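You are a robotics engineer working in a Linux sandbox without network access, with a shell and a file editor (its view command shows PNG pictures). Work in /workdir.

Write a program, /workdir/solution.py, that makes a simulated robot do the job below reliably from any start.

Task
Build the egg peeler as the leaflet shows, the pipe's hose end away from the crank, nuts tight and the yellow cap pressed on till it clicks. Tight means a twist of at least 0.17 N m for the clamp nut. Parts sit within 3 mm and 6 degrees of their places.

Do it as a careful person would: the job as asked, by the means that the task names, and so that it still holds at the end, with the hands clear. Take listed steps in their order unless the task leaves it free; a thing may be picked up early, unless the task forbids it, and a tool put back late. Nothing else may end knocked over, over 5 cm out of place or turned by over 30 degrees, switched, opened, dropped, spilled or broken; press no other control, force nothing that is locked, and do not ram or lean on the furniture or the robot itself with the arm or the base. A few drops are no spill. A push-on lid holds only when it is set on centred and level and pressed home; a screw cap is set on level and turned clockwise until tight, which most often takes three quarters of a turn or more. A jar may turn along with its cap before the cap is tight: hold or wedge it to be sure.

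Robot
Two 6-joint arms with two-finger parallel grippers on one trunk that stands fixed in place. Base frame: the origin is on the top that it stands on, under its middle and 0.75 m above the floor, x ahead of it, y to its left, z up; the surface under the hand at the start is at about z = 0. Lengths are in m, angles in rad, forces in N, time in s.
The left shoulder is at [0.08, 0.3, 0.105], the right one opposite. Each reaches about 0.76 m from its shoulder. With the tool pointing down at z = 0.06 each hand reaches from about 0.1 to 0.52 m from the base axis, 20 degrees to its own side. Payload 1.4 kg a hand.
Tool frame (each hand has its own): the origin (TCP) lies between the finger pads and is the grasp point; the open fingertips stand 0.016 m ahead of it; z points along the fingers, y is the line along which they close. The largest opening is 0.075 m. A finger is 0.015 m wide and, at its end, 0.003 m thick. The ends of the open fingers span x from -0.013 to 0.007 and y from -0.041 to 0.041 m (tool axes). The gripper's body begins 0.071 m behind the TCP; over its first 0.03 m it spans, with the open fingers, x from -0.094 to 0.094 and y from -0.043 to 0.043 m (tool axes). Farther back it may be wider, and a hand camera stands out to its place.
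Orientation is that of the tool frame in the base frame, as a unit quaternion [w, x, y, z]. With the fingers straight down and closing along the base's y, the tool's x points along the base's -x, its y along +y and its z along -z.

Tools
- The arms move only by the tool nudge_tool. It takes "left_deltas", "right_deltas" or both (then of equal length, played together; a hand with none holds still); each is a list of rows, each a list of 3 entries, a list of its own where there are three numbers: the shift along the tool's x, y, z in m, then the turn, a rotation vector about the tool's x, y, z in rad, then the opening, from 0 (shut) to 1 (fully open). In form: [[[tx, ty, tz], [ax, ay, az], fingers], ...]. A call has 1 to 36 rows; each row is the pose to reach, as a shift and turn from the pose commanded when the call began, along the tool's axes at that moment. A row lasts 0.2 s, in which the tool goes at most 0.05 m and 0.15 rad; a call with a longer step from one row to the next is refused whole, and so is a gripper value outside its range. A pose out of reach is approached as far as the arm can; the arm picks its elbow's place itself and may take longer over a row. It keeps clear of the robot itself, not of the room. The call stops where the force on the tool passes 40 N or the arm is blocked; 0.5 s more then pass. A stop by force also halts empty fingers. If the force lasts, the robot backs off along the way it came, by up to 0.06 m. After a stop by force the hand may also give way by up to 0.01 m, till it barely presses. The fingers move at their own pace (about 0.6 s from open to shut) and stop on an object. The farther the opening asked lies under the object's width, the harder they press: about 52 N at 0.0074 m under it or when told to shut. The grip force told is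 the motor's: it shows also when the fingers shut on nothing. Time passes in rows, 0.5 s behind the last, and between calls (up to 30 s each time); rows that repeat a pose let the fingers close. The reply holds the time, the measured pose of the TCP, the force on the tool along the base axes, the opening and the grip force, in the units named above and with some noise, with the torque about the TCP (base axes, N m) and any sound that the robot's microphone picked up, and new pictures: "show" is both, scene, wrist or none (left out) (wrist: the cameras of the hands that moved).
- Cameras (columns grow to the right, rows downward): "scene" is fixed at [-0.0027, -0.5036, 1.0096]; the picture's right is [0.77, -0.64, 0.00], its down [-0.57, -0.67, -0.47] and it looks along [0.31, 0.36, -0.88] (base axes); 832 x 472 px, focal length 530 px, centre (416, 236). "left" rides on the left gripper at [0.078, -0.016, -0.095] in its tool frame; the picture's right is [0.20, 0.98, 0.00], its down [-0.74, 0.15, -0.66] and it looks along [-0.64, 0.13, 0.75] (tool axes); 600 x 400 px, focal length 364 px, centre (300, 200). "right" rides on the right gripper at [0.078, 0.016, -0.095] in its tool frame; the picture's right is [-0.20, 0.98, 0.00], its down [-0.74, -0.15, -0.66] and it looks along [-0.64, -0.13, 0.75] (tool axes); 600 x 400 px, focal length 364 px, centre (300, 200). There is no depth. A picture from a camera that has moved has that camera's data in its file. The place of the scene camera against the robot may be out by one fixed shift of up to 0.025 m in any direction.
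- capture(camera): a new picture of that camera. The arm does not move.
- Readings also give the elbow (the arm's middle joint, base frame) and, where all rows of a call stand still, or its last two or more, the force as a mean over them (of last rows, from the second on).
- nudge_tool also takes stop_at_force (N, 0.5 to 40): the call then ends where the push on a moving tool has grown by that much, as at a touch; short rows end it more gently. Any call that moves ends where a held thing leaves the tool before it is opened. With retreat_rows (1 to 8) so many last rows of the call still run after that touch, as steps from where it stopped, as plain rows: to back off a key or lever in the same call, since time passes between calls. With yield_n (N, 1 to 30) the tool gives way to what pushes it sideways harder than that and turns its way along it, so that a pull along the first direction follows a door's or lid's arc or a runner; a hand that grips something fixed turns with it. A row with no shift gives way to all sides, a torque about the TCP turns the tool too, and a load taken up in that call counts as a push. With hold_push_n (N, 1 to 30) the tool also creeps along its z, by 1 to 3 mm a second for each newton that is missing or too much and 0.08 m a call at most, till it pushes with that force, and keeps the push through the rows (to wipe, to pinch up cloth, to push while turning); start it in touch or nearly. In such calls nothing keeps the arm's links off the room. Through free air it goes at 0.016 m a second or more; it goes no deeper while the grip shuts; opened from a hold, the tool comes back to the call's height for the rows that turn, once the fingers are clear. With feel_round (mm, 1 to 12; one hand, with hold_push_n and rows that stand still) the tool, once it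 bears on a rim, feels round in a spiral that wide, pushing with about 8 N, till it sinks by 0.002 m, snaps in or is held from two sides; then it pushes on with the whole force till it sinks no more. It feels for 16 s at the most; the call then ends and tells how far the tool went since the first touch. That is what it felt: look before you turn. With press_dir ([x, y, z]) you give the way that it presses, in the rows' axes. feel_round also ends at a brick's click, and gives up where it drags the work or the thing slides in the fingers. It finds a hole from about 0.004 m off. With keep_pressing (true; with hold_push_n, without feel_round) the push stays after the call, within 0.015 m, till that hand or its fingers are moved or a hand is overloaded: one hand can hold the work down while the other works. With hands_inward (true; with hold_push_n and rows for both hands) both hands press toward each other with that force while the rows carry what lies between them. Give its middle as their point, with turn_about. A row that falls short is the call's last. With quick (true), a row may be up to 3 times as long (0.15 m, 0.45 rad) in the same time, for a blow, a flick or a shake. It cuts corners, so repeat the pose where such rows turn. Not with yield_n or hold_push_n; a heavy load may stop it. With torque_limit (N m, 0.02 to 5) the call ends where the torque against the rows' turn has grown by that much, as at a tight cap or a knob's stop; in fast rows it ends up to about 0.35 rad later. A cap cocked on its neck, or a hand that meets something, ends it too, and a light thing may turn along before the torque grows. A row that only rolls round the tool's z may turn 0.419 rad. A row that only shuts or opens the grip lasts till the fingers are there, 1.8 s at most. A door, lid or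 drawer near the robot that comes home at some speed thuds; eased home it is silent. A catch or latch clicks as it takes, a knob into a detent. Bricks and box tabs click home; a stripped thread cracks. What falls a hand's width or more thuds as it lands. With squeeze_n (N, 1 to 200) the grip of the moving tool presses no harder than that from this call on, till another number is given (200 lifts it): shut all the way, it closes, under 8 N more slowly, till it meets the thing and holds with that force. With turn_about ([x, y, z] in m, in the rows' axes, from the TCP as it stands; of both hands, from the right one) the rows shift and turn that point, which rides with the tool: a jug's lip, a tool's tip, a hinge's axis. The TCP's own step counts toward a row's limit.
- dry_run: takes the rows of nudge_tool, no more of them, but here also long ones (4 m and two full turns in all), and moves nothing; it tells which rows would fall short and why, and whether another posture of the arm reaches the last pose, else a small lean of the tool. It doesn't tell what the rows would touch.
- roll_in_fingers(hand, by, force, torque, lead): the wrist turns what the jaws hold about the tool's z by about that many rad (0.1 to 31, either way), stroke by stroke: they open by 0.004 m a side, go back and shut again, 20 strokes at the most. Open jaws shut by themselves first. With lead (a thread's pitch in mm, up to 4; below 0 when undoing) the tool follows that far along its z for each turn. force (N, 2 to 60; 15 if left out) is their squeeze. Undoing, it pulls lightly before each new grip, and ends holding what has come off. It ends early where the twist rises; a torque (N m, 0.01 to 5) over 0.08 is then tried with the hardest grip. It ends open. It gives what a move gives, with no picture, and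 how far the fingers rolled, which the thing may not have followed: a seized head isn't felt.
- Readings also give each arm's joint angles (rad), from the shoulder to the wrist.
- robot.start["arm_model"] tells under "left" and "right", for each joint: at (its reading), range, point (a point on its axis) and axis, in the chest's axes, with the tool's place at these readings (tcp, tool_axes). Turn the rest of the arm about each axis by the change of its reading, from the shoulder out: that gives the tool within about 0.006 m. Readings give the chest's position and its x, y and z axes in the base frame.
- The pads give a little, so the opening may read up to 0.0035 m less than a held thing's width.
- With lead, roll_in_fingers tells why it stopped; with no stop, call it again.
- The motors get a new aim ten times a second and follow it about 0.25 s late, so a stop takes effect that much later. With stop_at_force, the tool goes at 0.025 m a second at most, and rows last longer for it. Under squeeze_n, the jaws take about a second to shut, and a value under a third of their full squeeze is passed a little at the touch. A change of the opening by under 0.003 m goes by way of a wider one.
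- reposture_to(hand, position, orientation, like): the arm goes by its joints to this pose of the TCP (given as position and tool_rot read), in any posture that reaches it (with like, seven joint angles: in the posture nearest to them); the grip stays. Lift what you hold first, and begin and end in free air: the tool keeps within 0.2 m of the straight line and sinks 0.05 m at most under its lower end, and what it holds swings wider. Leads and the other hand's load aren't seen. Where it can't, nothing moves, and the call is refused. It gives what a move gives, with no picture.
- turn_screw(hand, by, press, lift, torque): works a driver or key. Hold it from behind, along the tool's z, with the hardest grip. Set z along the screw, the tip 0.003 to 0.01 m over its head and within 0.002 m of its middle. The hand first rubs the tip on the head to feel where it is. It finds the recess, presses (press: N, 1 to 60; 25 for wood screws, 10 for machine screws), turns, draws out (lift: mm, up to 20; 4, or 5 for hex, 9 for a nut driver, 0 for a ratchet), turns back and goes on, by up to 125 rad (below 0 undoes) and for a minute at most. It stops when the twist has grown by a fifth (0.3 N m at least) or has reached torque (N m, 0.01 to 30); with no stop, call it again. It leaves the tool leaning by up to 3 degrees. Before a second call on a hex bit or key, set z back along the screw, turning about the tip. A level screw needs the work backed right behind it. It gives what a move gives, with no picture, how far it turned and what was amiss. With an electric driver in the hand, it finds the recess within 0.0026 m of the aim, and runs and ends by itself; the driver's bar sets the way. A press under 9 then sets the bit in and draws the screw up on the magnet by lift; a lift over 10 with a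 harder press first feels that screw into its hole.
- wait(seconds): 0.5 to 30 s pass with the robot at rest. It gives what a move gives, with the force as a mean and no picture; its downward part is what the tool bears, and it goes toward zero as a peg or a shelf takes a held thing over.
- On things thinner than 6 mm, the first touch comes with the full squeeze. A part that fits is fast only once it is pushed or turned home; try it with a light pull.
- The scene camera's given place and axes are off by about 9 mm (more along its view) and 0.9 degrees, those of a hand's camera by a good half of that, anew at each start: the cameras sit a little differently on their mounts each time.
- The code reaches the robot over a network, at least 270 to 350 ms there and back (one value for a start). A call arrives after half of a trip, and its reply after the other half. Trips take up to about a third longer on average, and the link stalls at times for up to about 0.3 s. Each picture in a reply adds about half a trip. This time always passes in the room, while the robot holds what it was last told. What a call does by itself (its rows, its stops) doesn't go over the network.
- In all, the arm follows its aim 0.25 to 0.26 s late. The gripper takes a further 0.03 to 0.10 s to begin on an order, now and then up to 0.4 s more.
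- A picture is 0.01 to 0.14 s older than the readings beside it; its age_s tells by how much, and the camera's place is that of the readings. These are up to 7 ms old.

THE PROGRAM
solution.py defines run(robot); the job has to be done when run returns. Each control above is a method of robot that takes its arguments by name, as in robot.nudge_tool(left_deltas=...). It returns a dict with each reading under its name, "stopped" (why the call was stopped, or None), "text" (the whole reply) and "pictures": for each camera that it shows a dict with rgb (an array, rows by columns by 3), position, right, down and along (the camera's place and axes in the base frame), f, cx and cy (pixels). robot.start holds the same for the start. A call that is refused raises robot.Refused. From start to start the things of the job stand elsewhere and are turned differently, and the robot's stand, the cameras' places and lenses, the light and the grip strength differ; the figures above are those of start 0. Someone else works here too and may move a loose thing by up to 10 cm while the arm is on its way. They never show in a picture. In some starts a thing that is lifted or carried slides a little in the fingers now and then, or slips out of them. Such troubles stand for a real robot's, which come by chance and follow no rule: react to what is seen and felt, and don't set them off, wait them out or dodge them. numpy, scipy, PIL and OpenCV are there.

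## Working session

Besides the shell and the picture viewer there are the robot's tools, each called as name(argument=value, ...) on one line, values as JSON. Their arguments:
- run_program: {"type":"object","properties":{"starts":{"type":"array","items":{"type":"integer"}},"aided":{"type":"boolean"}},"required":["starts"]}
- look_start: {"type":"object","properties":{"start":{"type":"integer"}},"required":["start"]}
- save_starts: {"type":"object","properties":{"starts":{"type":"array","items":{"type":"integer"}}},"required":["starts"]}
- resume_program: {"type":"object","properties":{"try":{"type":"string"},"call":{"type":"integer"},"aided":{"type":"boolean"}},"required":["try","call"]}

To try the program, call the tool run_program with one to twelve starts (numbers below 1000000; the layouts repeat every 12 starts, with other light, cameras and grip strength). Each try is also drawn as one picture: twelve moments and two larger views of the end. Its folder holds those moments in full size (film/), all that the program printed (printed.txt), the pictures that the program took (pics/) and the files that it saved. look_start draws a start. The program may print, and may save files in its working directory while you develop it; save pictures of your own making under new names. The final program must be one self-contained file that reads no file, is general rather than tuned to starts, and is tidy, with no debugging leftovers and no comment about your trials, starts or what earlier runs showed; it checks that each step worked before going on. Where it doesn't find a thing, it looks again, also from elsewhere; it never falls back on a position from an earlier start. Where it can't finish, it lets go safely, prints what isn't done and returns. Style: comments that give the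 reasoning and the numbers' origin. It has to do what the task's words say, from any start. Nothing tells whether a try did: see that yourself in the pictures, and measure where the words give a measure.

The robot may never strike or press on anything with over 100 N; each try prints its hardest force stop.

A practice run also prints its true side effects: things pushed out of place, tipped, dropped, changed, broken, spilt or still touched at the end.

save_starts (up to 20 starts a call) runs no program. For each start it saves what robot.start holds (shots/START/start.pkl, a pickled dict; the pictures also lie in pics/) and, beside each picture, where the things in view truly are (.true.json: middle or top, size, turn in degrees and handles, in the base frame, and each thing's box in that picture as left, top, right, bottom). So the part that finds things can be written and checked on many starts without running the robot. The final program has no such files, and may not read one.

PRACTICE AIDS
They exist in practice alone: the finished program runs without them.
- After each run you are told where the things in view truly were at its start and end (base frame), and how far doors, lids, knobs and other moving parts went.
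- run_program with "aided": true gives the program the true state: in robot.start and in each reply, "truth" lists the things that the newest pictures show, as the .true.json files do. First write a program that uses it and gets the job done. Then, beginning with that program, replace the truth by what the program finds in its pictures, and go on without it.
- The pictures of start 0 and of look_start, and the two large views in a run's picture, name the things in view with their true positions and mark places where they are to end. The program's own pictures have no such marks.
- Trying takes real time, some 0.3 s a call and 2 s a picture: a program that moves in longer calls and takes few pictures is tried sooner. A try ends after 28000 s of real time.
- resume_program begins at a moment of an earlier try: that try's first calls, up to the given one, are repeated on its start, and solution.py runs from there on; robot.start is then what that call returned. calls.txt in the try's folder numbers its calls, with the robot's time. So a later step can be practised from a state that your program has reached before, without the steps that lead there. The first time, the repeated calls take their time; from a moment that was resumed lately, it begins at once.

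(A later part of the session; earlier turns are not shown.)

```bash
cd /workdir; cat src/j_hands.py
```

```text
# ---------------------------------------------------------------- the leaflet

class Step:
    """A kind of part goes on a seat (mm, in the frame). It first meets what guides it `entry` mm
    higher, is lowered as far as `release`, and lies at `rest` when the fingers have left it."""

    def __init__(self, kind, place, entry, release=0, rest=0):
        self.kind, self.seat = kind, shift(*np.array(place) * MM)
        self.entry, self.release, self.rest = entry * MM, release * MM, rest * MM


MIDDLE = sum(PIERS) / 2
STAGES = [[Step(PAN, (MIDDLE, 0, 30), 66)],
          [Step(BLOCK, (x, 0, 63), 50) for x in PIERS],
          [Step(DRIVE, (MIDDLE, -ROLLER_Y, 62.5), 18)],
          [Step(IDLER, (MIDDLE, ROLLER_Y, 62.5), 18, 11)],  # no finger fits between the rollers
          [Step(CLAMP, (x, 0, 96), 24) for x in PIERS],
          [Step(NUT, (x, y * STUD_Y, 93), 14, 6, 6) for x in PIERS for y in BOTH],  # it rests on the thread
          [Step(GUARD, (MIDDLE, y * GUARD_Y, 81.3), 22) for y in BOTH],
          [Step(SPACER, (*SPINDLE_XY, 61), 58)],
          [Step(WHEEL, (*SPINDLE_XY, 84), 32)],
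          [Step(CAP, (*SPINDLE_XY, 104), 10, 2.5)],  # it meets its catch there
          [Step(PIPE, (MIDDLE, 0, 132), 14)]]


# ---------------------------------------------------------------- taking parts and putting them down

# The fingers come square to a part with what its pinch has to spare; at a cost, with half of it.
# Where they can't get square to it they come at a slant, and tip it into line as they close.
Approach = namedtuple("Approach", "slant spare cost")
APPROACHES = [Approach(slant * DEG, spare, cost) for slant, spare, cost
              in ((0, 1, 0), (0, 0.5, 2), (-14, 1.5, 2.5), (14, 1.5, 2.5), (-26, 1.8, 4), (26, 1.8, 4))]


def slanted(approach, width):
    """The tool's pose as it comes, against its pose on a part of that width, which tips on its lower edge."""
    edge = np.multiply.outer(width, np.sign(approach.slant) * EY / 2) + 8 * MM * EZ
    T = turns(0, np.full(np.shape(width), approach.slant))
    T[..., :3, 3] = edge - edge @ rot(EX * approach.slant).T
    return T


# One carry of a part: `grasp` is the tool's pose in the part's frame, and `stop` the place on
# the table where it is to be put down for another grasp, or None if it goes to its seat.
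Carry = namedtuple("Carry", "cost arm grasp approach width spare stop")


def leaning(kind, T, axis, angle):
    """The pose in which a part that rests at T leans about a level axis on its lower edge."""
    tipped = nudged(T, np.r_[0, 0, 0, angle * unit(axis)])
    return shift(z=apply(T, kind.shape.corners)[:, 2].min() - apply(tipped, kind.shape.corners)[:, 2].min()) @ tipped


def wrong_face(view, T):
    """Whether a nut that is taken to lie at T clearly shows the other face than it then should. Its
    hole is countersunk on the underside, from a radius of 3.1 mm to 4.3. There, that face has
    an edge at least half as strong as the hole's, and the upper face at most a fifth."""
    facing = T[:3, 2] @ unit(view.eye - T[:3, 3])
    centres = np.array([(x, y, 7 * np.sign(facing)) for x, y in itertools.product(np.linspace(-1, 1, 9), repeat=2)])
    circles = np.arange(2.7, 4.8, 0.2)[:, None, None] * turns(2, np.arange(0, 360, 10) * DEG)[:, :3, 0]
    uv = np.float32(view.pixels(apply(T, np.vstack(centres[:, None, None] + circles) * MM)))
    grey = cv2.remap(np.log(view.image.mean(2) + 8), uv[..., 0], uv[..., 1], cv2.INTER_CUBIC)
    grey = grey.reshape(len(centres), len(circles), -1)
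    edges = np.median(np.abs(grey[:, 2:] - grey[:, :-2]), axis=2).max(0)
    note("  face", facing, edges[-3:].max() / edges[:3].max(), edges.max())
    return abs(facing) > 0.6 and edges.max() > 0.15 and (edges[-3:].max() > 0.36 * edges[:3].max()) == (facing > 0)


class Hands(Lookout):

    def __init__(self, robot):
        super().__init__(robot)
        self.regrasps = 0  # since a part was last fitted; each makes the next dearer

    def taking_costs(self, kind, T, reliefs, approach=APPROACHES[0]):
        """[arm, grasp, symmetry], for a part that lies at T."""
        grasps = GRASPS[kind]
        tools, gaps = grasps.tools @ slanted(approach, grasps.width[:, None]), grasps.width + approach.spare * grasps.spare
        ground = self.scene.ground(T[:2, 3])
        lowest = apply(T, kind.shape.corners)[:, 2].min()
        if not ground and lowest < 6 * MM:  # it is on the table, whatever pictures say, and a slanted finger may be too
            T = shift(z=2 * MM * bool(approach.slant) - lowest) @ T
        cost = np.array([grasp_costs(arm, T, tools, gaps, relief, 0.012) for arm, relief in zip(self.arms, reliefs)])
        if ground == PLATES[FRAME]:  # the closing fingers must not get hold of what it lies on
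            cost = np.maximum(cost, [grasp_costs(arm, T, tools, grasps.width - 3 * MM, relief, 0.012)
                                     for arm, relief in zip(self.arms, reliefs)])
        cost[:, grasps.width * abs(np.sin(approach.slant)) > 11 * MM] = np.inf  # the upper finger would pass over it
        return cost + approach.cost + 3 * bool(ground and approach.slant)  # on pegs and holders it can't tip

    def seating_costs(self, arm, step, tools, widths, relief, lenient=False):
        goal, rise = self.scene.frame.pose @ shift(z=step.release) @ step.seat, step.entry - step.release + 5 * MM
        return 1.5 * grasp_costs(arm, goal, tools, widths + 4 * MM, relief, rise, lenient)

    def stops(self, kind, relief, rest):
        """Poses, well spread, in which a part can rest free on the table or on a tray: most of them
        within easy reach of both arms, and some of each alone. The table is only known to reach
        as far to the sides as the arms' feet and the trays."""
        sides = [-0.35, 0.35] + [tray.place[1] + 0.15 * side for tray in self.scene.of(TRAY) for side in BOTH]
        poses = headings_of(kind, rest, 0.2 * kind.radius)
        reach = np.array([np.linalg.norm(CELLS - BASE[hand], axis=1) for hand in HANDS])
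        cramped = np.maximum(0.22 - reach.min(0), 0) + np.maximum(0.19 - np.linalg.norm(CELLS, axis=1), 0)
        wishes = [np.abs(reach.max(0) - 0.37)] * max(3, 14 // len(poses)) + list(np.abs(reach - 0.3) + 0.1 * reach[::-1])
        found = []
        for T in poses:
            X = CELLS[:, None] + apply(T, thinned(kind.shape.edges, 120)[:, :3])
            ground = relief.under(X).min(1)
            free = (relief.under(X, 14).max(1) < ground + 0.5 * MM) & (ground < 9 * MM)
            free &= (X[..., 1].min(1) > min(sides)) & (X[..., 1].max(1) < max(sides)) & (X[..., 0].min(1) > 0.02)
            for wish in wishes:
                if free.any():
                    k = np.where(free, wish + 2 * cramped, np.inf).argmin()
                    found.append(shift(*CELLS[k, :2], ground[k]) @ T)
                    free &= np.linalg.norm(CELLS - CELLS[k], axis=1) > 0.07
        return found

    def detours(self, thing):
        """Stops for a thing, and for each the number of the one in whose pose it comes to rest. The
        hand's body meets the table before it has tilted a part by 90 degrees, so a part is also let go
        leaning, by 24 degrees from upright or 18 from its side (a nut on its side tips over at 31)."""
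        kind, relief = thing.kind, self.relief(None, [thing])
        stops = self.stops(kind, relief, kind.rests[0])
        leanings = []
        if thing.pose[2, 2] < 0.5:
            leanings += [(end, leaning(kind, stops[end], rot(EZ * angle * DEG) @ EX, 24 * DEG))
                         for end in range(min(len(stops), 3)) for angle in range(0, 360, 45)]
            rest = self.scene.at_rest(kind, thing.pose)
            stops += self.stops(kind, relief, shift(*-rest[:2, 3], -self.scene.ground(rest[:2, 3])) @ rest)[::2]
        if thing.pose[2, 2] < -0.5 and abs(kind.rests[-1][2, 2]) < 0.5:  # it is turned over by way of its side
            for T, twin in zip(self.stops(kind, relief, kind.rests[-1]), itertools.cycle(kind.twins)):
                stops.append(T @ twin)
                leanings.append((len(stops) - 1, leaning(kind, T @ twin, np.cross(EZ, stops[-1][:3, 2]), 18 * DEG)))
        return stops + [T for _, T in leanings], [*range(len(stops)), *(end for end, _ in leanings)]

    def plan(self, thing, step, detours=True):
        """The first carry of the cheapest way to get a thing to its seat. Where no grasp suits
        both ends, that way leads over up to three stops on the table."""
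        grasps, reliefs = GRASPS[thing.kind], [self.relief(arm, [thing]) for arm in self.arms]
        onward = np.array([self.seating_costs(arm, step, grasps.tools, grasps.width, relief).min(1)
                           for arm, relief in zip(self.arms, reliefs)])
        take = self.taking_costs(thing.kind, thing.pose, reliefs)[None]
        if (take[0].min(2) + onward).min() > onward.min() + 3:
            take = np.array([self.taking_costs(thing.kind, thing.pose, reliefs, way) for way in APPROACHES])
        first = take.min((0, 3)) + grasps.cost
        stops, via, regrasp = [], np.zeros(onward.shape, int), 3.5 + 1.5 * self.regrasps
        if detours and (first + onward).min() > first.min() + regrasp + (grasps.cost + onward).min() + 1:
            stops, ends = self.detours(thing)
            there = np.array([self.taking_costs(thing.kind, T, reliefs).min(2) for T in stops])
            for _ in range(3 * bool(stops)):
                from_stop = regrasp + (there[ends] + grasps.cost + onward).min((1, 2))
                ways = np.concatenate([onward[None], there + from_stop[:, None, None]])
                via, onward = np.where(ways.argmin(0) > 0, ways.argmin(0), via), ways.min(0)
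        a, k = np.unravel_index((first + onward).argmin(), first.shape)
        way, symmetry = np.unravel_index(take[:, a, k].argmin(), take[:, a, k].shape)
        grasp = grasps.tools[k, symmetry] @ slanted(APPROACHES[way], grasps.width[k])
        return Carry(first[a, k] + onward[a, k], self.arms[a], grasp, APPROACHES[way],
                     grasps.width[k], grasps.spare[k], [None, *stops][via[a, k]])

    def over(self, arm, T, height):
        """The posture that has the tool so much over T. Where the wrist can't keep it upright, or
        the hand would near its own arm, that height is made by leaning the whole arm back."""
        limit = max(crowding(arm.hand, arm.joints_for(T)) + MM, -4 * MM)
        for share in (1, 0.75, 0.5, 0.25, 0):
            q = arm.joints_for(shift(z=share * height) @ T)
            if arm.ease(q) > 0.03 and not crowding(arm.hand, q) > limit:
                break
        return q - [0, (1 - share) * height / np.linalg.norm((T[:3, 3] - BASE[arm.hand])[:2]), 0, 0, 0, 0]

    def rise(self, arm, height):
        path = through(np.array([arm.joints, self.over(arm, arm.tool, height / 2), self.over(arm, arm.tool, height)]), 4)
        return self.play({arm: paced(arm.hand, path, 0.3)})

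    def headroom(self, arm, T, gaps):
        """How far the tool has to be over T for the hand, at these openings, and its load to clear all that is near."""
        lowest = clearance(self.relief(), np.array([T] * len(gaps)), np.array(gaps), 6, arm.load_points()).min()
        return np.clip(0.01 - lowest, 0.03, 0.09)

    def descend(self, arm, T, height):
        """Come down from so much over T, lined up before the fingers get between things."""
        for level in [height - 5 * MM] + [0.02] * bool(height > 0.04):
            above = arm.true_tool(self.over(arm, T, level))
            aside = abs((above[:3, 3] - T[:3, 3] - level * EZ) @ T[:3, 1])  # leaning back must not put a finger on the part
            self.settle(arm, above if aside < 3 * MM else shift(z=level) @ T, 1.8 * MM)
        self.glide(arm, T)
        self.settle(arm, T, 1.4 * MM)

    def sink(self, arm, T, stride):
        """Go straight down toward T by strides, till the hand is there or something holds it up;
        tell which. The arm gives by about 2 mm a newton, so a stride also bounds the push."""
        height = arm.tool[2, 3] - T[2, 3]
        while height > 0:
            height = height - stride if height > 1.3 * stride else 0
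            if not self.glide(arm, shift(z=height) @ T, 0.12, keep=0) or arm.tool[2, 3] - T[2, 3] > height + 4.5 * MM:
                return False
        return True

    def inspect(self, thing, arm, reach):
        """Look at a studied part past the fingers, which takes out the arm's errors in this posture,
        and tell how well (0 to 1) it is seen to be still in its place."""
        view = self.look(arm)
        match = self.scene.refit(view, thing, reach, leeway(4, 2, 0.1, 0.3))
        T = thing.kind.lengthwise_as(match.pose, thing.pose, thing.place)
        note(" see", thing.kind.name, arm.hand, match.score, match.share, gap_between(T, thing.pose) * U, gap_between(match.pose, T)[:3] / MM)
        moved = np.linalg.norm(T[:3, 3] - thing.place)
        if match.share < 0.12:
            return 1.0
        if match.score > 0.3 and moved < 9 * MM:
            thing.pose = T
            if thing.kind is NUT and match.score > 0.5 and wrong_face(view, T):
                thing.pose = T @ turn(EX, np.pi)
                return 0.0
        return match.score * (moved < 5.5 * MM)

    def approach(self, thing, step):
        """Study a part, hover over it, and settle on a carry that the robot can make."""
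        self.study(thing, self.plan(thing, step, False).arm)
        arm, doubted = None, False
        for _ in range(14):
            carry = self.plan(thing, step)
            T = thing.pose @ carry.grasp
            if not np.isfinite(carry.cost):
                if thing.kind.spin is None:
                    break
                thing.pose = thing.pose @ turn(thing.kind.spin, 6.5 * DEG)  # for grasps between those tried
            elif carry.arm is not arm:
                arm = carry.arm
                arm.opening = 1.0
                self.go(arm, self.over(arm, T, 0.075))
                if self.inspect(thing, arm, 0.008) < 0.4 and not doubted:
                    self.study(thing, arm)
                    arm, doubted = None, True
            else:
                arm.opening = min((carry.width + carry.approach.spare * carry.spare) / FULL_GAP, 1)
                if self.can_reach(arm, arm.joints_for(T)):
                    return carry
                arm.setbacks.append(T)
        raise Awkward(thing)

    def pick(self, thing, step):
        carry = self.approach(thing, step)
        arm = carry.arm
        note("PICK", thing.kind.name, arm.hand, carry.cost, thing.place / MM, carry.grasp[:3, 3] / MM, (thing.pose @ carry.grasp)[:3, 2] * 10, carry.stop is not None and carry.stop[:3, 3] / MM)
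        self.grip(arm, arm.opening * FULL_GAP)  # up here, the fingers sweep nothing along as they narrow
        height = min(self.headroom(arm, thing.pose @ carry.grasp, [arm.gap]), 0.07)
        self.go(arm, self.over(arm, thing.pose @ carry.grasp, height))
        if self.inspect(thing, arm, 0.004) < 0.2:
            raise Trouble(f"the {thing.kind.name} has moved")
        T = thing.pose @ carry.grasp
        self.descend(arm, T, height)
        if carry.approach.slant:  # the upper finger gets past a low part's edge only with the other one on the ground
            self.sink(arm, shift(z=-4 * MM) @ T, 4 * MM)
        self.grip(arm, 0)
        note(" gap", arm.gap / MM, carry.width / MM, "off", gap_between(arm.tool, T) * U)
        if not (arm.grips and -2 * MM < carry.width - arm.gap < 4 * MM):  # the pads give by up to 3.5 mm
            arm.setbacks.append(T)
            self.let_go(arm)
            raise Trouble(f"the fingers missed the {thing.kind.name}")
        arm.load, arm.width, arm.spare, arm.taken_at, thing.held = thing, arm.gap, carry.spare, arm.tool, True
        slip = gap_between(inv(arm.tool) @ T, np.eye(4)) * [1, 0, 1, 0, 1, 0]  # the pads take out the rest
        arm.hold = nudged(np.eye(4), slip) @ slanted(carry.approach, carry.width) @ inv(carry.grasp)
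        self.lift_clear(arm)
        return carry

    def lift_clear(self, arm):
        """Go straight up till the hand and its load are off all pegs, studs and slots."""
        self.rise(arm, self.headroom(arm, arm.tool, [arm.gap] if arm.load else np.linspace(arm.gap, FULL_GAP, 5)))

    def let_go(self, arm):
        """Open, by no more than there is room for, and go up."""
        self.relax(arm)
        wide = arm.gap + max(1.3 * arm.spare, 6 * MM)
        roomy = clearance(self.relief(), arm.tool[None], wide, 1)[0] > 0
        if arm.load:
            arm.load.pose, arm.load.held, arm.load = arm.tool @ arm.hold, False, None
        self.grip(arm, wide if roomy else arm.gap + 6 * MM)
        self.lift_clear(arm)

    def fit_load(self, view):
        """Find the held part in the picture. The pads centre it and set it square to them, but
        it may have slid down between them, and pivoted about the line on which they close."""
        arm = view.arm
        if not arm.grips:
            raise Trouble(f"the {arm.load.kind.name} has slipped out")
        kind, y = arm.load.kind, view.tool[:3, 1]
        level = unit(np.cross(y, EZ))
        axes = block_diag(view.tool[:3, :3], np.c_[level, y, np.cross(level, y)])
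        pivot = 4 if kind.radius > 0.03 else 1.5  # a small part has no lever to be turned by
        yaw = 1.5 if kind.radius > 0.055 else 0.05  # only in a large one do pictures tell more than the pads
        prior = axes @ np.diag(1 / np.r_[np.array([3, 0.4, 2]) * MM, np.array([0.03, pivot, yaw]) * DEG] ** 2) @ axes.T
        hiders = self.scene.hiders(view, view.tool @ arm.hold, kind.radius, self.scene.of(TRAY))
        down = -view.tool[2, :3] * [1, 0, 1]
        best = best_worth = None
        for drop, angle in itertools.product(np.arange(0, 31, 5) * MM, np.array([0, -9, 9, -19, 19, -30, 30]) * DEG):
            T = view.tool @ turn(EY, angle) @ shift(*drop * down) @ arm.hold
            match = fit(view, kind.shape, T, prior, (9, 6, 4, 2.5, 1.5, 0.8), hiders)
            worth = match.score * ramp(match.share, 0.05, 0.2) - 0.07 * bool(drop) - 0.12 * bool(angle)
            if best is None:
                best, best_worth = match, match.score
            elif worth > best_worth:
                best, best_worth = match, worth
            if best_worth > 0.5:
                break
        hold = kind.nearest(inv(view.tool) @ best.pose, arm.hold)
        kept = kind.lengthwise_as(hold, arm.hold, 7 * MM * EZ)
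        note("  load", best.score, best.share, gap_between(kept, arm.hold) * U, gap_between(hold, kept)[:3] / MM)
        if best.score > 0.3:  # one end seen at a slant tells less than the study did, unless the part has slid
            sagged = np.linalg.norm(apply(inv(kept), np.zeros(3)) - apply(inv(arm.hold), np.zeros(3)))
            arm.hold = hold if sagged > 4.5 * MM or kind.apart(hold, kept) > 14 * MM else kept

    def set_down(self, arm, stop):
        """Stand the load on the table: at that stop, or else where it suits the way it is held."""
        thing, relief = arm.load, self.relief(arm)
        self.regrasps += 1
        for height in (0.05, 0.014):
            T = None if stop is None else self.cheapest(arm, [stop], relief)
            if T is None or arm.reluctance(T[None]) > 4:
                T = self.cheapest(arm, self.detours(thing)[0], relief)
            if T is None:
                return self.put_back(arm)
            stop = T @ arm.hold
            self.go(arm, self.over(arm, T, height))
            self.fit_load(self.look(arm))
        T = thing.kind.nearest(stop, arm.tool @ arm.hold) @ inv(arm.hold)
        self.settle(arm, shift(z=8 * MM) @ T, 2.5 * MM)
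        self.sink(arm, shift(z=-2.5 * MM) @ T, 6 * MM)
        note("SET", thing.kind.name, stop[:3, 3] / MM, gap_between(arm.tool, T) * U, self.stopped[:60])
        self.let_go(arm)
        thing.pose = self.scene.at_rest(thing.kind, stop)

    def put_back(self, arm):
        """Lower a load that sits askew in the fingers where it came from, till it touches."""
        note("PUT BACK")
        self.go(arm, self.over(arm, arm.taken_at, 0.06))
        self.sink(arm, arm.taken_at, 7 * MM)
        self.let_go(arm)

    def cheapest(self, arm, places, relief):
        """The best tool pose that has the load at one of the places, if there is any."""
        tools = (GRASPS[arm.load.kind].symmetries @ inv(arm.hold))[None]
        options = [(cost, T @ tool) for T in places for cost, tool in
                   zip(grasp_costs(arm, T, tools, np.array([arm.width + 6 * MM]), relief, 0.015, True)[0], tools[0])]
        cost, T = min(options, key=lambda option: option[0], default=(np.inf, None))
        return T if np.isfinite(cost) else None
```

```bash
cd /workdir; cat src/i_survey.py
```

```text
# ---------------------------------------------------------------- looking around

# Places on the table, 2 cm apart, that one of the arms can reach.
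CELLS = np.array([(x, y, 0.012) for x in np.arange(0.02, 0.73, 0.02) for y in np.arange(-0.66, 0.67, 0.02)])
CELLS = CELLS[np.min([np.linalg.norm(CELLS - BASE[hand], axis=1) for hand in HANDS], axis=0) < 0.64]
CELLS = CELLS[np.min([np.linalg.norm(CELLS - T[:3, 3], axis=1) for _, T in ROBOT_PARTS], axis=0) > 0.06]

# Until they have been found, the frame and the parts may stand anywhere, and the leaflet anywhere
# at the back. While both arms move, each keeps to its half; else the other one is parked.
ANYTHING_LOW = (Shape([box((-100, 760), (-700, 700), (0, 108))]), np.eye(4))
ANY_LEAFLET = (Shape([slab((-700, 700), [(-480, 0), (-630, 270), (-760, 270), (-760, 0)])]), turn(EZ, np.pi / 2))
FENCE = Shape([box((-100, 430), (-40, 40), (0, 600))])
PARKED = {hand: np.array([1.0 * side, -0.3, 1.6, 1.3, 0, 0]) for hand, side in SIDE.items()}
PARKED_ARM = Shape([box((-105, 110), (-48, 48), (0, 420)), box((110, 340), (-60, 60), (0, 420))])


def sharpness(points, cameras):
    """How well, from 0 to 1, cameras [..., 4, 4] show things at points, by distance and slant."""
    sight = np.float32(points) - np.float32(cameras[..., None, :3, 3])
    far = np.linalg.norm(sight, axis=-1)
    return np.minimum((0.27 / far) ** 2, 1) * ramp(-sight[..., 2] / far, 0.2, 0.6)


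def rough_frames(view):
    """Poses that the frame may have in a picture; its two piers look alike from either end."""
    found = [T for _, T in Overhead(view, ROBOT_PARTS).search(FRAME, 0)[:3]]
    return found + [T @ shift(sum(PIERS) * MM) @ turn(EZ, np.pi) for T in found]


def around(places, spread):
    """Weights for CELLS: high near the places, and a little everywhere."""
    apart = np.linalg.norm(CELLS[:, None, :2] - np.array(places)[:, :2], axis=2).min(1)
    return np.exp(-0.5 * (apart / spread) ** 2) + 0.012


class Viewpoints:
    """Postures from which one arm can look at the table, on its own side and over everything."""

    def __init__(self, arm):
        self.arm = arm
        low, high = (-1.7, 0.1, 0.24, 2.0, -1.0, -2.0), (1.7, 0.44, 0.52, 3.5, 1.0, 2.0)
        q = bend_arm(*np.random.default_rng(0).uniform(low, high, (40000, 6)).T)
        q = q[(ease(q) > 0.1) & (crowding(arm.hand, np.nan_to_num(q)) < -0.01)][:6000]
        relief = Relief(ROBOT_PARTS + [ANYTHING_LOW, ANY_LEAFLET, (FENCE, shift(y=-0.04 * SIDE[arm.hand]))])
        self.postures = q[clearance(relief, arm.true_tool(q), FULL_GAP, 14) > 0.03][:1500]
        # Directions from the camera, in steps of 10 pixels, in which the fingers leave the view free.
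        slopes = np.stack([*np.meshgrid(np.arange(-29, 30), np.arange(-19, 16)), np.full((35, 59), 36.4)], -1)
        rays = apply(arm.mount, slopes.reshape(-1, 3))
        hidden = np.any([shape.hides(apply(inv(T), rays), apply(inv(T), arm.mount[:3, 3]), 3 * MM)
                         for shape, T in fingers_at(np.eye(4), FULL_GAP)], axis=0)
        self.free = np.pad(~hidden.reshape(35, 59), 1)
        self.freshness = np.ones(len(self.postures))

    def take(self, number):
        """That posture. It and those near it are passed over for the next few pictures."""
        eyes = self.cameras()[:, :3, 3]
        near = np.exp(-(np.linalg.norm(eyes - eyes[number], axis=1) / 0.07) ** 2)
        self.freshness = (0.1 + 0.9 * self.freshness) * (1 - near)
        return self.postures[number]

    def cameras(self):
        return self.arm.true_tool(self.postures) @ self.arm.mount

    def sights(self, points):
        """How well each posture shows each point."""
        cameras = np.float32(self.cameras())
        X = (np.float32(points) - cameras[:, None, :3, 3]) @ cameras[:, :3, :3]
        u, v = (np.clip(36.4 * X[..., k] / np.maximum(X[..., 2], 1e-3) + middle, 0, 2 * middle).astype(int)
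                for k, middle in ((0, 30), (1, 20)))
        return self.free[np.minimum(v, 36), u] * sharpness(points, cameras)


class Lookout(Rig):
    """The robot with its picture of the table, and the ways to keep that up to date."""

    def __init__(self, robot):
        super().__init__(robot)
        self.scene = Scene()
        self.viewpoints = {arm: Viewpoints(arm) for arm in self.arms}
        self.sightings = []

    def relief(self, arm=None, without=(), both=False):
        """What an arm has to keep clear of; the other arm is parked, unless both move."""
        bodies = self.scene.bodies(without) + [ANY_LEAFLET] * bool(self.scene.missing([LEAFLET]))
        bodies += [ANYTHING_LOW] * bool(self.scene.missing([FRAME]))
        for hand in HANDS:
            if arm and hand != arm.hand:
                bodies.append((FENCE, shift(y=0.04 * SIDE[hand])) if both else
                              (PARKED_ARM, shift(*BASE[hand]) @ turn(EZ, PARKED[hand][0])))
        return Relief(bodies)

    def park(self, arms):
        for arm in arms:
            if np.abs(arm.joints - PARKED[arm.hand]).max() > 0.1:
                self.travel({arm: (PARKED[arm.hand], self.relief())})

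    def go(self, arm, q):
        self.park([other for other in self.arms if other is not arm])
        self.travel({arm: (q, self.relief(arm))})

    def look_from(self, goals):
        """Send arms to postures on their own sides, and take a picture with each."""
        self.travel({arm: (q, self.relief(arm, both=len(goals) > 1)) for arm, q in goals.items()})
        return self.looks(list(goals))

    def look_at(self, unseen, arms):
        """Take the pictures that show the most of what is unseen (a weight for each of CELLS,
        which is lowered by as much as they do show)."""
        goals, left, open_ = {}, unseen.copy(), unseen > 0.01 * unseen.max()
        for arm in arms:
            points = self.viewpoints[arm]
            sights = points.sights(CELLS[open_])
            way = np.abs(points.postures - arm.joints).max(1)
            best = (sights @ np.float32(left[open_]) * (1 - 0.04 * way) * points.freshness).argmax()
            goals[arm] = points.take(best)
            left[open_] *= 1 - 0.8 * sights[best]
        views = self.look_from(goals)
        for view in views:
            unseen *= self.left_unseen(view)
        return views

    def view_of(self, thing, arm, earlier=()):
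        """A picture that shows a thing whole and near, from another side than the earlier ones, and
        if it can be by this arm. How far along itself a long thing lies shows only from its side."""
        points, axis = apply(thing.pose, thinned(thing.shape.corners, 30)) + 3 * MM * EZ, thing.pose[:3, 0]
        bodies, options = [(shape, inv(T)) for shape, T in self.scene.bodies([thing])], []
        for looker, viewpoints in self.viewpoints.items():
            sights, cameras = viewpoints.sights(points), viewpoints.cameras()
            ways = unit(thing.place - cameras[:, :3, 3])
            worth = ((sights > 0).mean(1) ** 3 * sights.mean(1) * (1 + viewpoints.freshness) * (1 + 2 * (looker is arm))
                     / (8 + np.abs(viewpoints.postures - looker.joints).max(1) + 8 * looker.reluctance(cameras @ inv(looker.mount))))
            if thing.kind.long:
                worth *= (0.1 + ramp(np.abs(ways @ axis), 0.6, 0.15)) * (0.3 + ramp(np.abs(ways @ np.cross(axis, EZ)), 0.1, 0.5))
            for view in earlier:
                worth *= 0.1 + ramp(np.linalg.norm(ways - unit(thing.place - view.eye), axis=1), 0.15, 0.7)
            for k in np.argsort(worth)[-15:]:
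                hidden = np.any([shape.hides(apply(back, points), apply(back, cameras[k, :3, 3]))
                                 for shape, back in bodies], axis=0)
                options.append((worth[k] * (1.05 - hidden.mean()) ** 2, looker, k))
        _, looker, k = max(options, key=lambda option: option[0])
        looker.opening = 1.0
        self.go(looker, self.viewpoints[looker].take(k))
        return self.look(looker)

    def study(self, thing, arm):
        """Bring a loose part's pose up to date with two pictures."""
        views = [self.view_of(thing, arm)]
        views.append(self.view_of(thing, arm, views))
        self.scene.follow_trays(views)
        found = self.scene.reconsider(thing, views)
        note(" study", thing.kind.name, [view.arm.hand[0] for view in views], found.belief, gap_between(thing.kind.nearest(found.pose, thing.pose), thing.pose) * U, [int(1000 * np.linalg.norm(view.eye - thing.place)) for view in views])
        # Round, shiny parts show the least; and what is found a second time is taken more on trust.
        if found.belief < max((0.4 if thing.kind.spin is EX else 0.5) - 0.1 * self.scene.doubts(thing), 0.3):
            raise Missing(thing)
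        thing.pose = thing.kind.nearest(found.pose, thing.pose)

    def left_unseen(self, view):
        """What a picture leaves of the chance that something lies at each of CELLS unnoticed."""
        left = 1 - 0.8 * view.shows(CELLS, self.scene.bodies(self.scene.of(TRAY))) * sharpness(CELLS, view.pose)
        for leaflet in self.scene.of(LEAFLET):
            x, y, _ = apply(inv(leaflet.pose), CELLS).T
            left[(x > 0.18) | ((x > 0.03) & (np.abs(y) < 0.2))] = 0
        return left

    def survey(self):
        views = self.find_frame()
        views += self.study_frame()
        unseen = np.ones(len(CELLS))
        for view in views:
            view.refresh()
            unseen *= self.left_unseen(view)
        for _ in range(4):
            views += self.look_at(unseen, self.arms)
        self.search((TRAY, LEAFLET, *PARTS), unseen, views)

    def find_frame(self):
        """Look at the middle of the table till the frame shows whole. The first pictures also
        tell where each camera sits on its gripper."""
        unseen = np.exp(-0.5 * (((CELLS - [0.35, 0, 0]) / [0.12, 0.17, 1]) ** 2).sum(1))
        views, mounts, found = [], {}, []
        for round_ in range(8):
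            new = self.look_at(unseen, self.arms)
            views += new
            for view in new:
                mount, score = measure_mount(view)
                if score > mounts.get(view.arm, 0):
                    mounts[view.arm], view.arm.measured_mount = score, mount
                    view.arm.set_errors(view.arm.errors)
                view.refresh()
                found += [(rate(view, FRAME, T, ROBOT_PARTS, (8, 5, 3, 1.5, 0.8), UNCALIBRATED), view)
                          for T in rough_frames(view)]
            match, view = max(found, key=lambda entry: entry[0].score * ramp(entry[0].share, 0.3, 0.9))
            if round_ > 0 and match.score * ramp(match.share, 0.3, 0.9) > 0.68 - 0.03 * round_:
                self.sightings.append(sighting(view, match))
                self.scene.things.append(Thing(FRAME, calibrate(self.arms, self.sightings)))
                self.sight_frame([other for other in views if other is not view])
                return views
        raise Trouble("the frame is not to be seen")

    def sight_frame(self, views):
        """Calibrate the arms further with those of the views that show the frame well."""
        frame = self.scene.frame
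        for view in views:
            view.refresh()
            matches = [rate(view, FRAME, T, ROBOT_PARTS, (8, 5, 3, 1.5, 0.8), UNCALIBRATED)
                       for T in (frame.pose, slid(view, FRAME.shape, frame.pose, 0.04))]
            match = max(matches, key=lambda match: match.score)
            if match.score > 0.6 and match.share > 0.4:
                self.sightings.append(sighting(view, match))
                frame.pose = calibrate(self.arms, self.sightings)

    def study_frame(self):
        """Look at the frame from postures that differ as much as they can in every joint."""
        views, tried = [], {arm: [s.joints for s in self.sightings if s.arm is arm] for arm in self.arms}
        for round_ in range(7):
            if round_ >= 3 and min(sum(s.arm is arm for s in self.sightings) for arm in self.arms) >= 5:
                break
            goals = {}
            for arm, points in self.viewpoints.items():
                sights = points.sights(apply(self.scene.frame.pose, thinned(FRAME.shape.edges, 60)[:, :3]))
                worth = (sights > 0).mean(1) ** 3 * sights.mean(1) ** 0.5
                good = points.postures[np.argsort(worth)[-70:]]
                apart = (good[:, None] - np.array(tried[arm] + [np.full(6, 9)])) * [1, 1, 1, 1, 1, 0.4]
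                goals[arm] = good[np.linalg.norm(apart, axis=2).min(1).argmax()]
                tried[arm].append(goals[arm])
            views += self.look_from(goals)
            self.sight_frame(views[-2:])
        return views

    def search(self, kinds, unseen, views):
        """Find what is missing of these kinds, in the views given and in as many more as it takes.
        The longer it takes, the fainter a find will do; each is checked from close by later."""
        overheads = []
        for least in (0.56, 0.54, 0.5, 0.46, 0.42, 0.38, 0.34, 0.34):
            hiders = self.scene.bodies(self.scene.of(TRAY))
            overheads += [Overhead(view, hiders) for view in views[len(overheads):]]
            self.scene.find([kind for kind in kinds if kind.facing], views, overheads, least - 0.14)
            self.scene.find([kind for kind in kinds if not kind.facing], views, overheads, least)
            if not self.scene.missing(kinds):
                return
            for _ in range(2):
                views += self.look_at(unseen, self.arms)

    def seek(self, kind, places):
        """Search for what is missing of one kind, at first around some places."""
        self.park(self.arms)
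        for arm in self.arms:
            arm.opening = 1.0
        unseen = around(places, 0.06) if len(places) else np.ones(len(CELLS))
        self.search([kind], unseen, self.look_at(unseen, self.arms) + self.look_at(unseen, self.arms))

    def fit_frame(self, view, known, starts=()):
        """The frame with all that is on it, as one more picture shows it. `known` is the inverse
        variance of its pose so far; the new one is returned."""
        frame = self.scene.frame
        hiders = self.scene.hiders(view, frame.pose, FRAME.radius, [frame] + self.scene.fitted) + view.arm.held(view)
        matches = [fit(view, self.scene.assembly(), T, known, (5, 3, 1.5, 0.8), hiders) for T in (frame.pose, *starts)]
        match = max(matches, key=lambda match: match.score + 0.05 * (match is matches[0]))
        note("  frame", match.score, match.share, gap_between(match.pose, frame.pose) * U)
        moved = np.linalg.norm(match.pose[:3, 3] - frame.place)
        if match.score < 0.25 + min(10 * moved, 0.08) and match.share > 0.15:  # chance edges give up to 0.2
            raise Missing(frame)
        self.scene.move_frame(match.pose)
        return np.linalg.inv(np.linalg.inv(match.certainty + known) + np.linalg.inv(leeway(0.3, 0.3, 0.1, 0.1)))

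    def place_frame(self, view):
        """The same for a first picture from another posture, in which the arm's errors differ."""
        start = slid(view, self.scene.assembly(), self.scene.frame.pose, 0.012, view.arm.held(view))
        return self.fit_frame(view, leeway(1.5, 1, 0.3, 0.4), [start])

    def seek_frame(self):
        self.park(self.arms)
        frame, whole = self.scene.frame, self.scene.assembly()
        unseen = around(apply(frame.pose, FRAME.shape.body), 0.03)
        for _ in range(6):
            found = [fit(view, whole, T, leeway(25, 1.5, 0.4, 8), (8, 5, 3, 1.5, 0.8), ROBOT_PARTS)
                     for view in self.look_at(unseen, [arm for arm in self.arms if not arm.load])
                     for T in [frame.pose] + rough_frames(view)]
            match = max(found, key=lambda match: match.score * ramp(match.share, 0.3, 0.7))
            note("  seek frame", match.score, match.share, gap_between(match.pose, frame.pose) * U)
            if match.score * ramp(match.share, 0.3, 0.7) > 0.48:
                return self.scene.move_frame(laid_flat(match.pose))
        raise Missing(frame)


UNCALIBRATED = leeway(30, 30, 6, 10)  # how far off a picture can be before the arm is calibrated
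```

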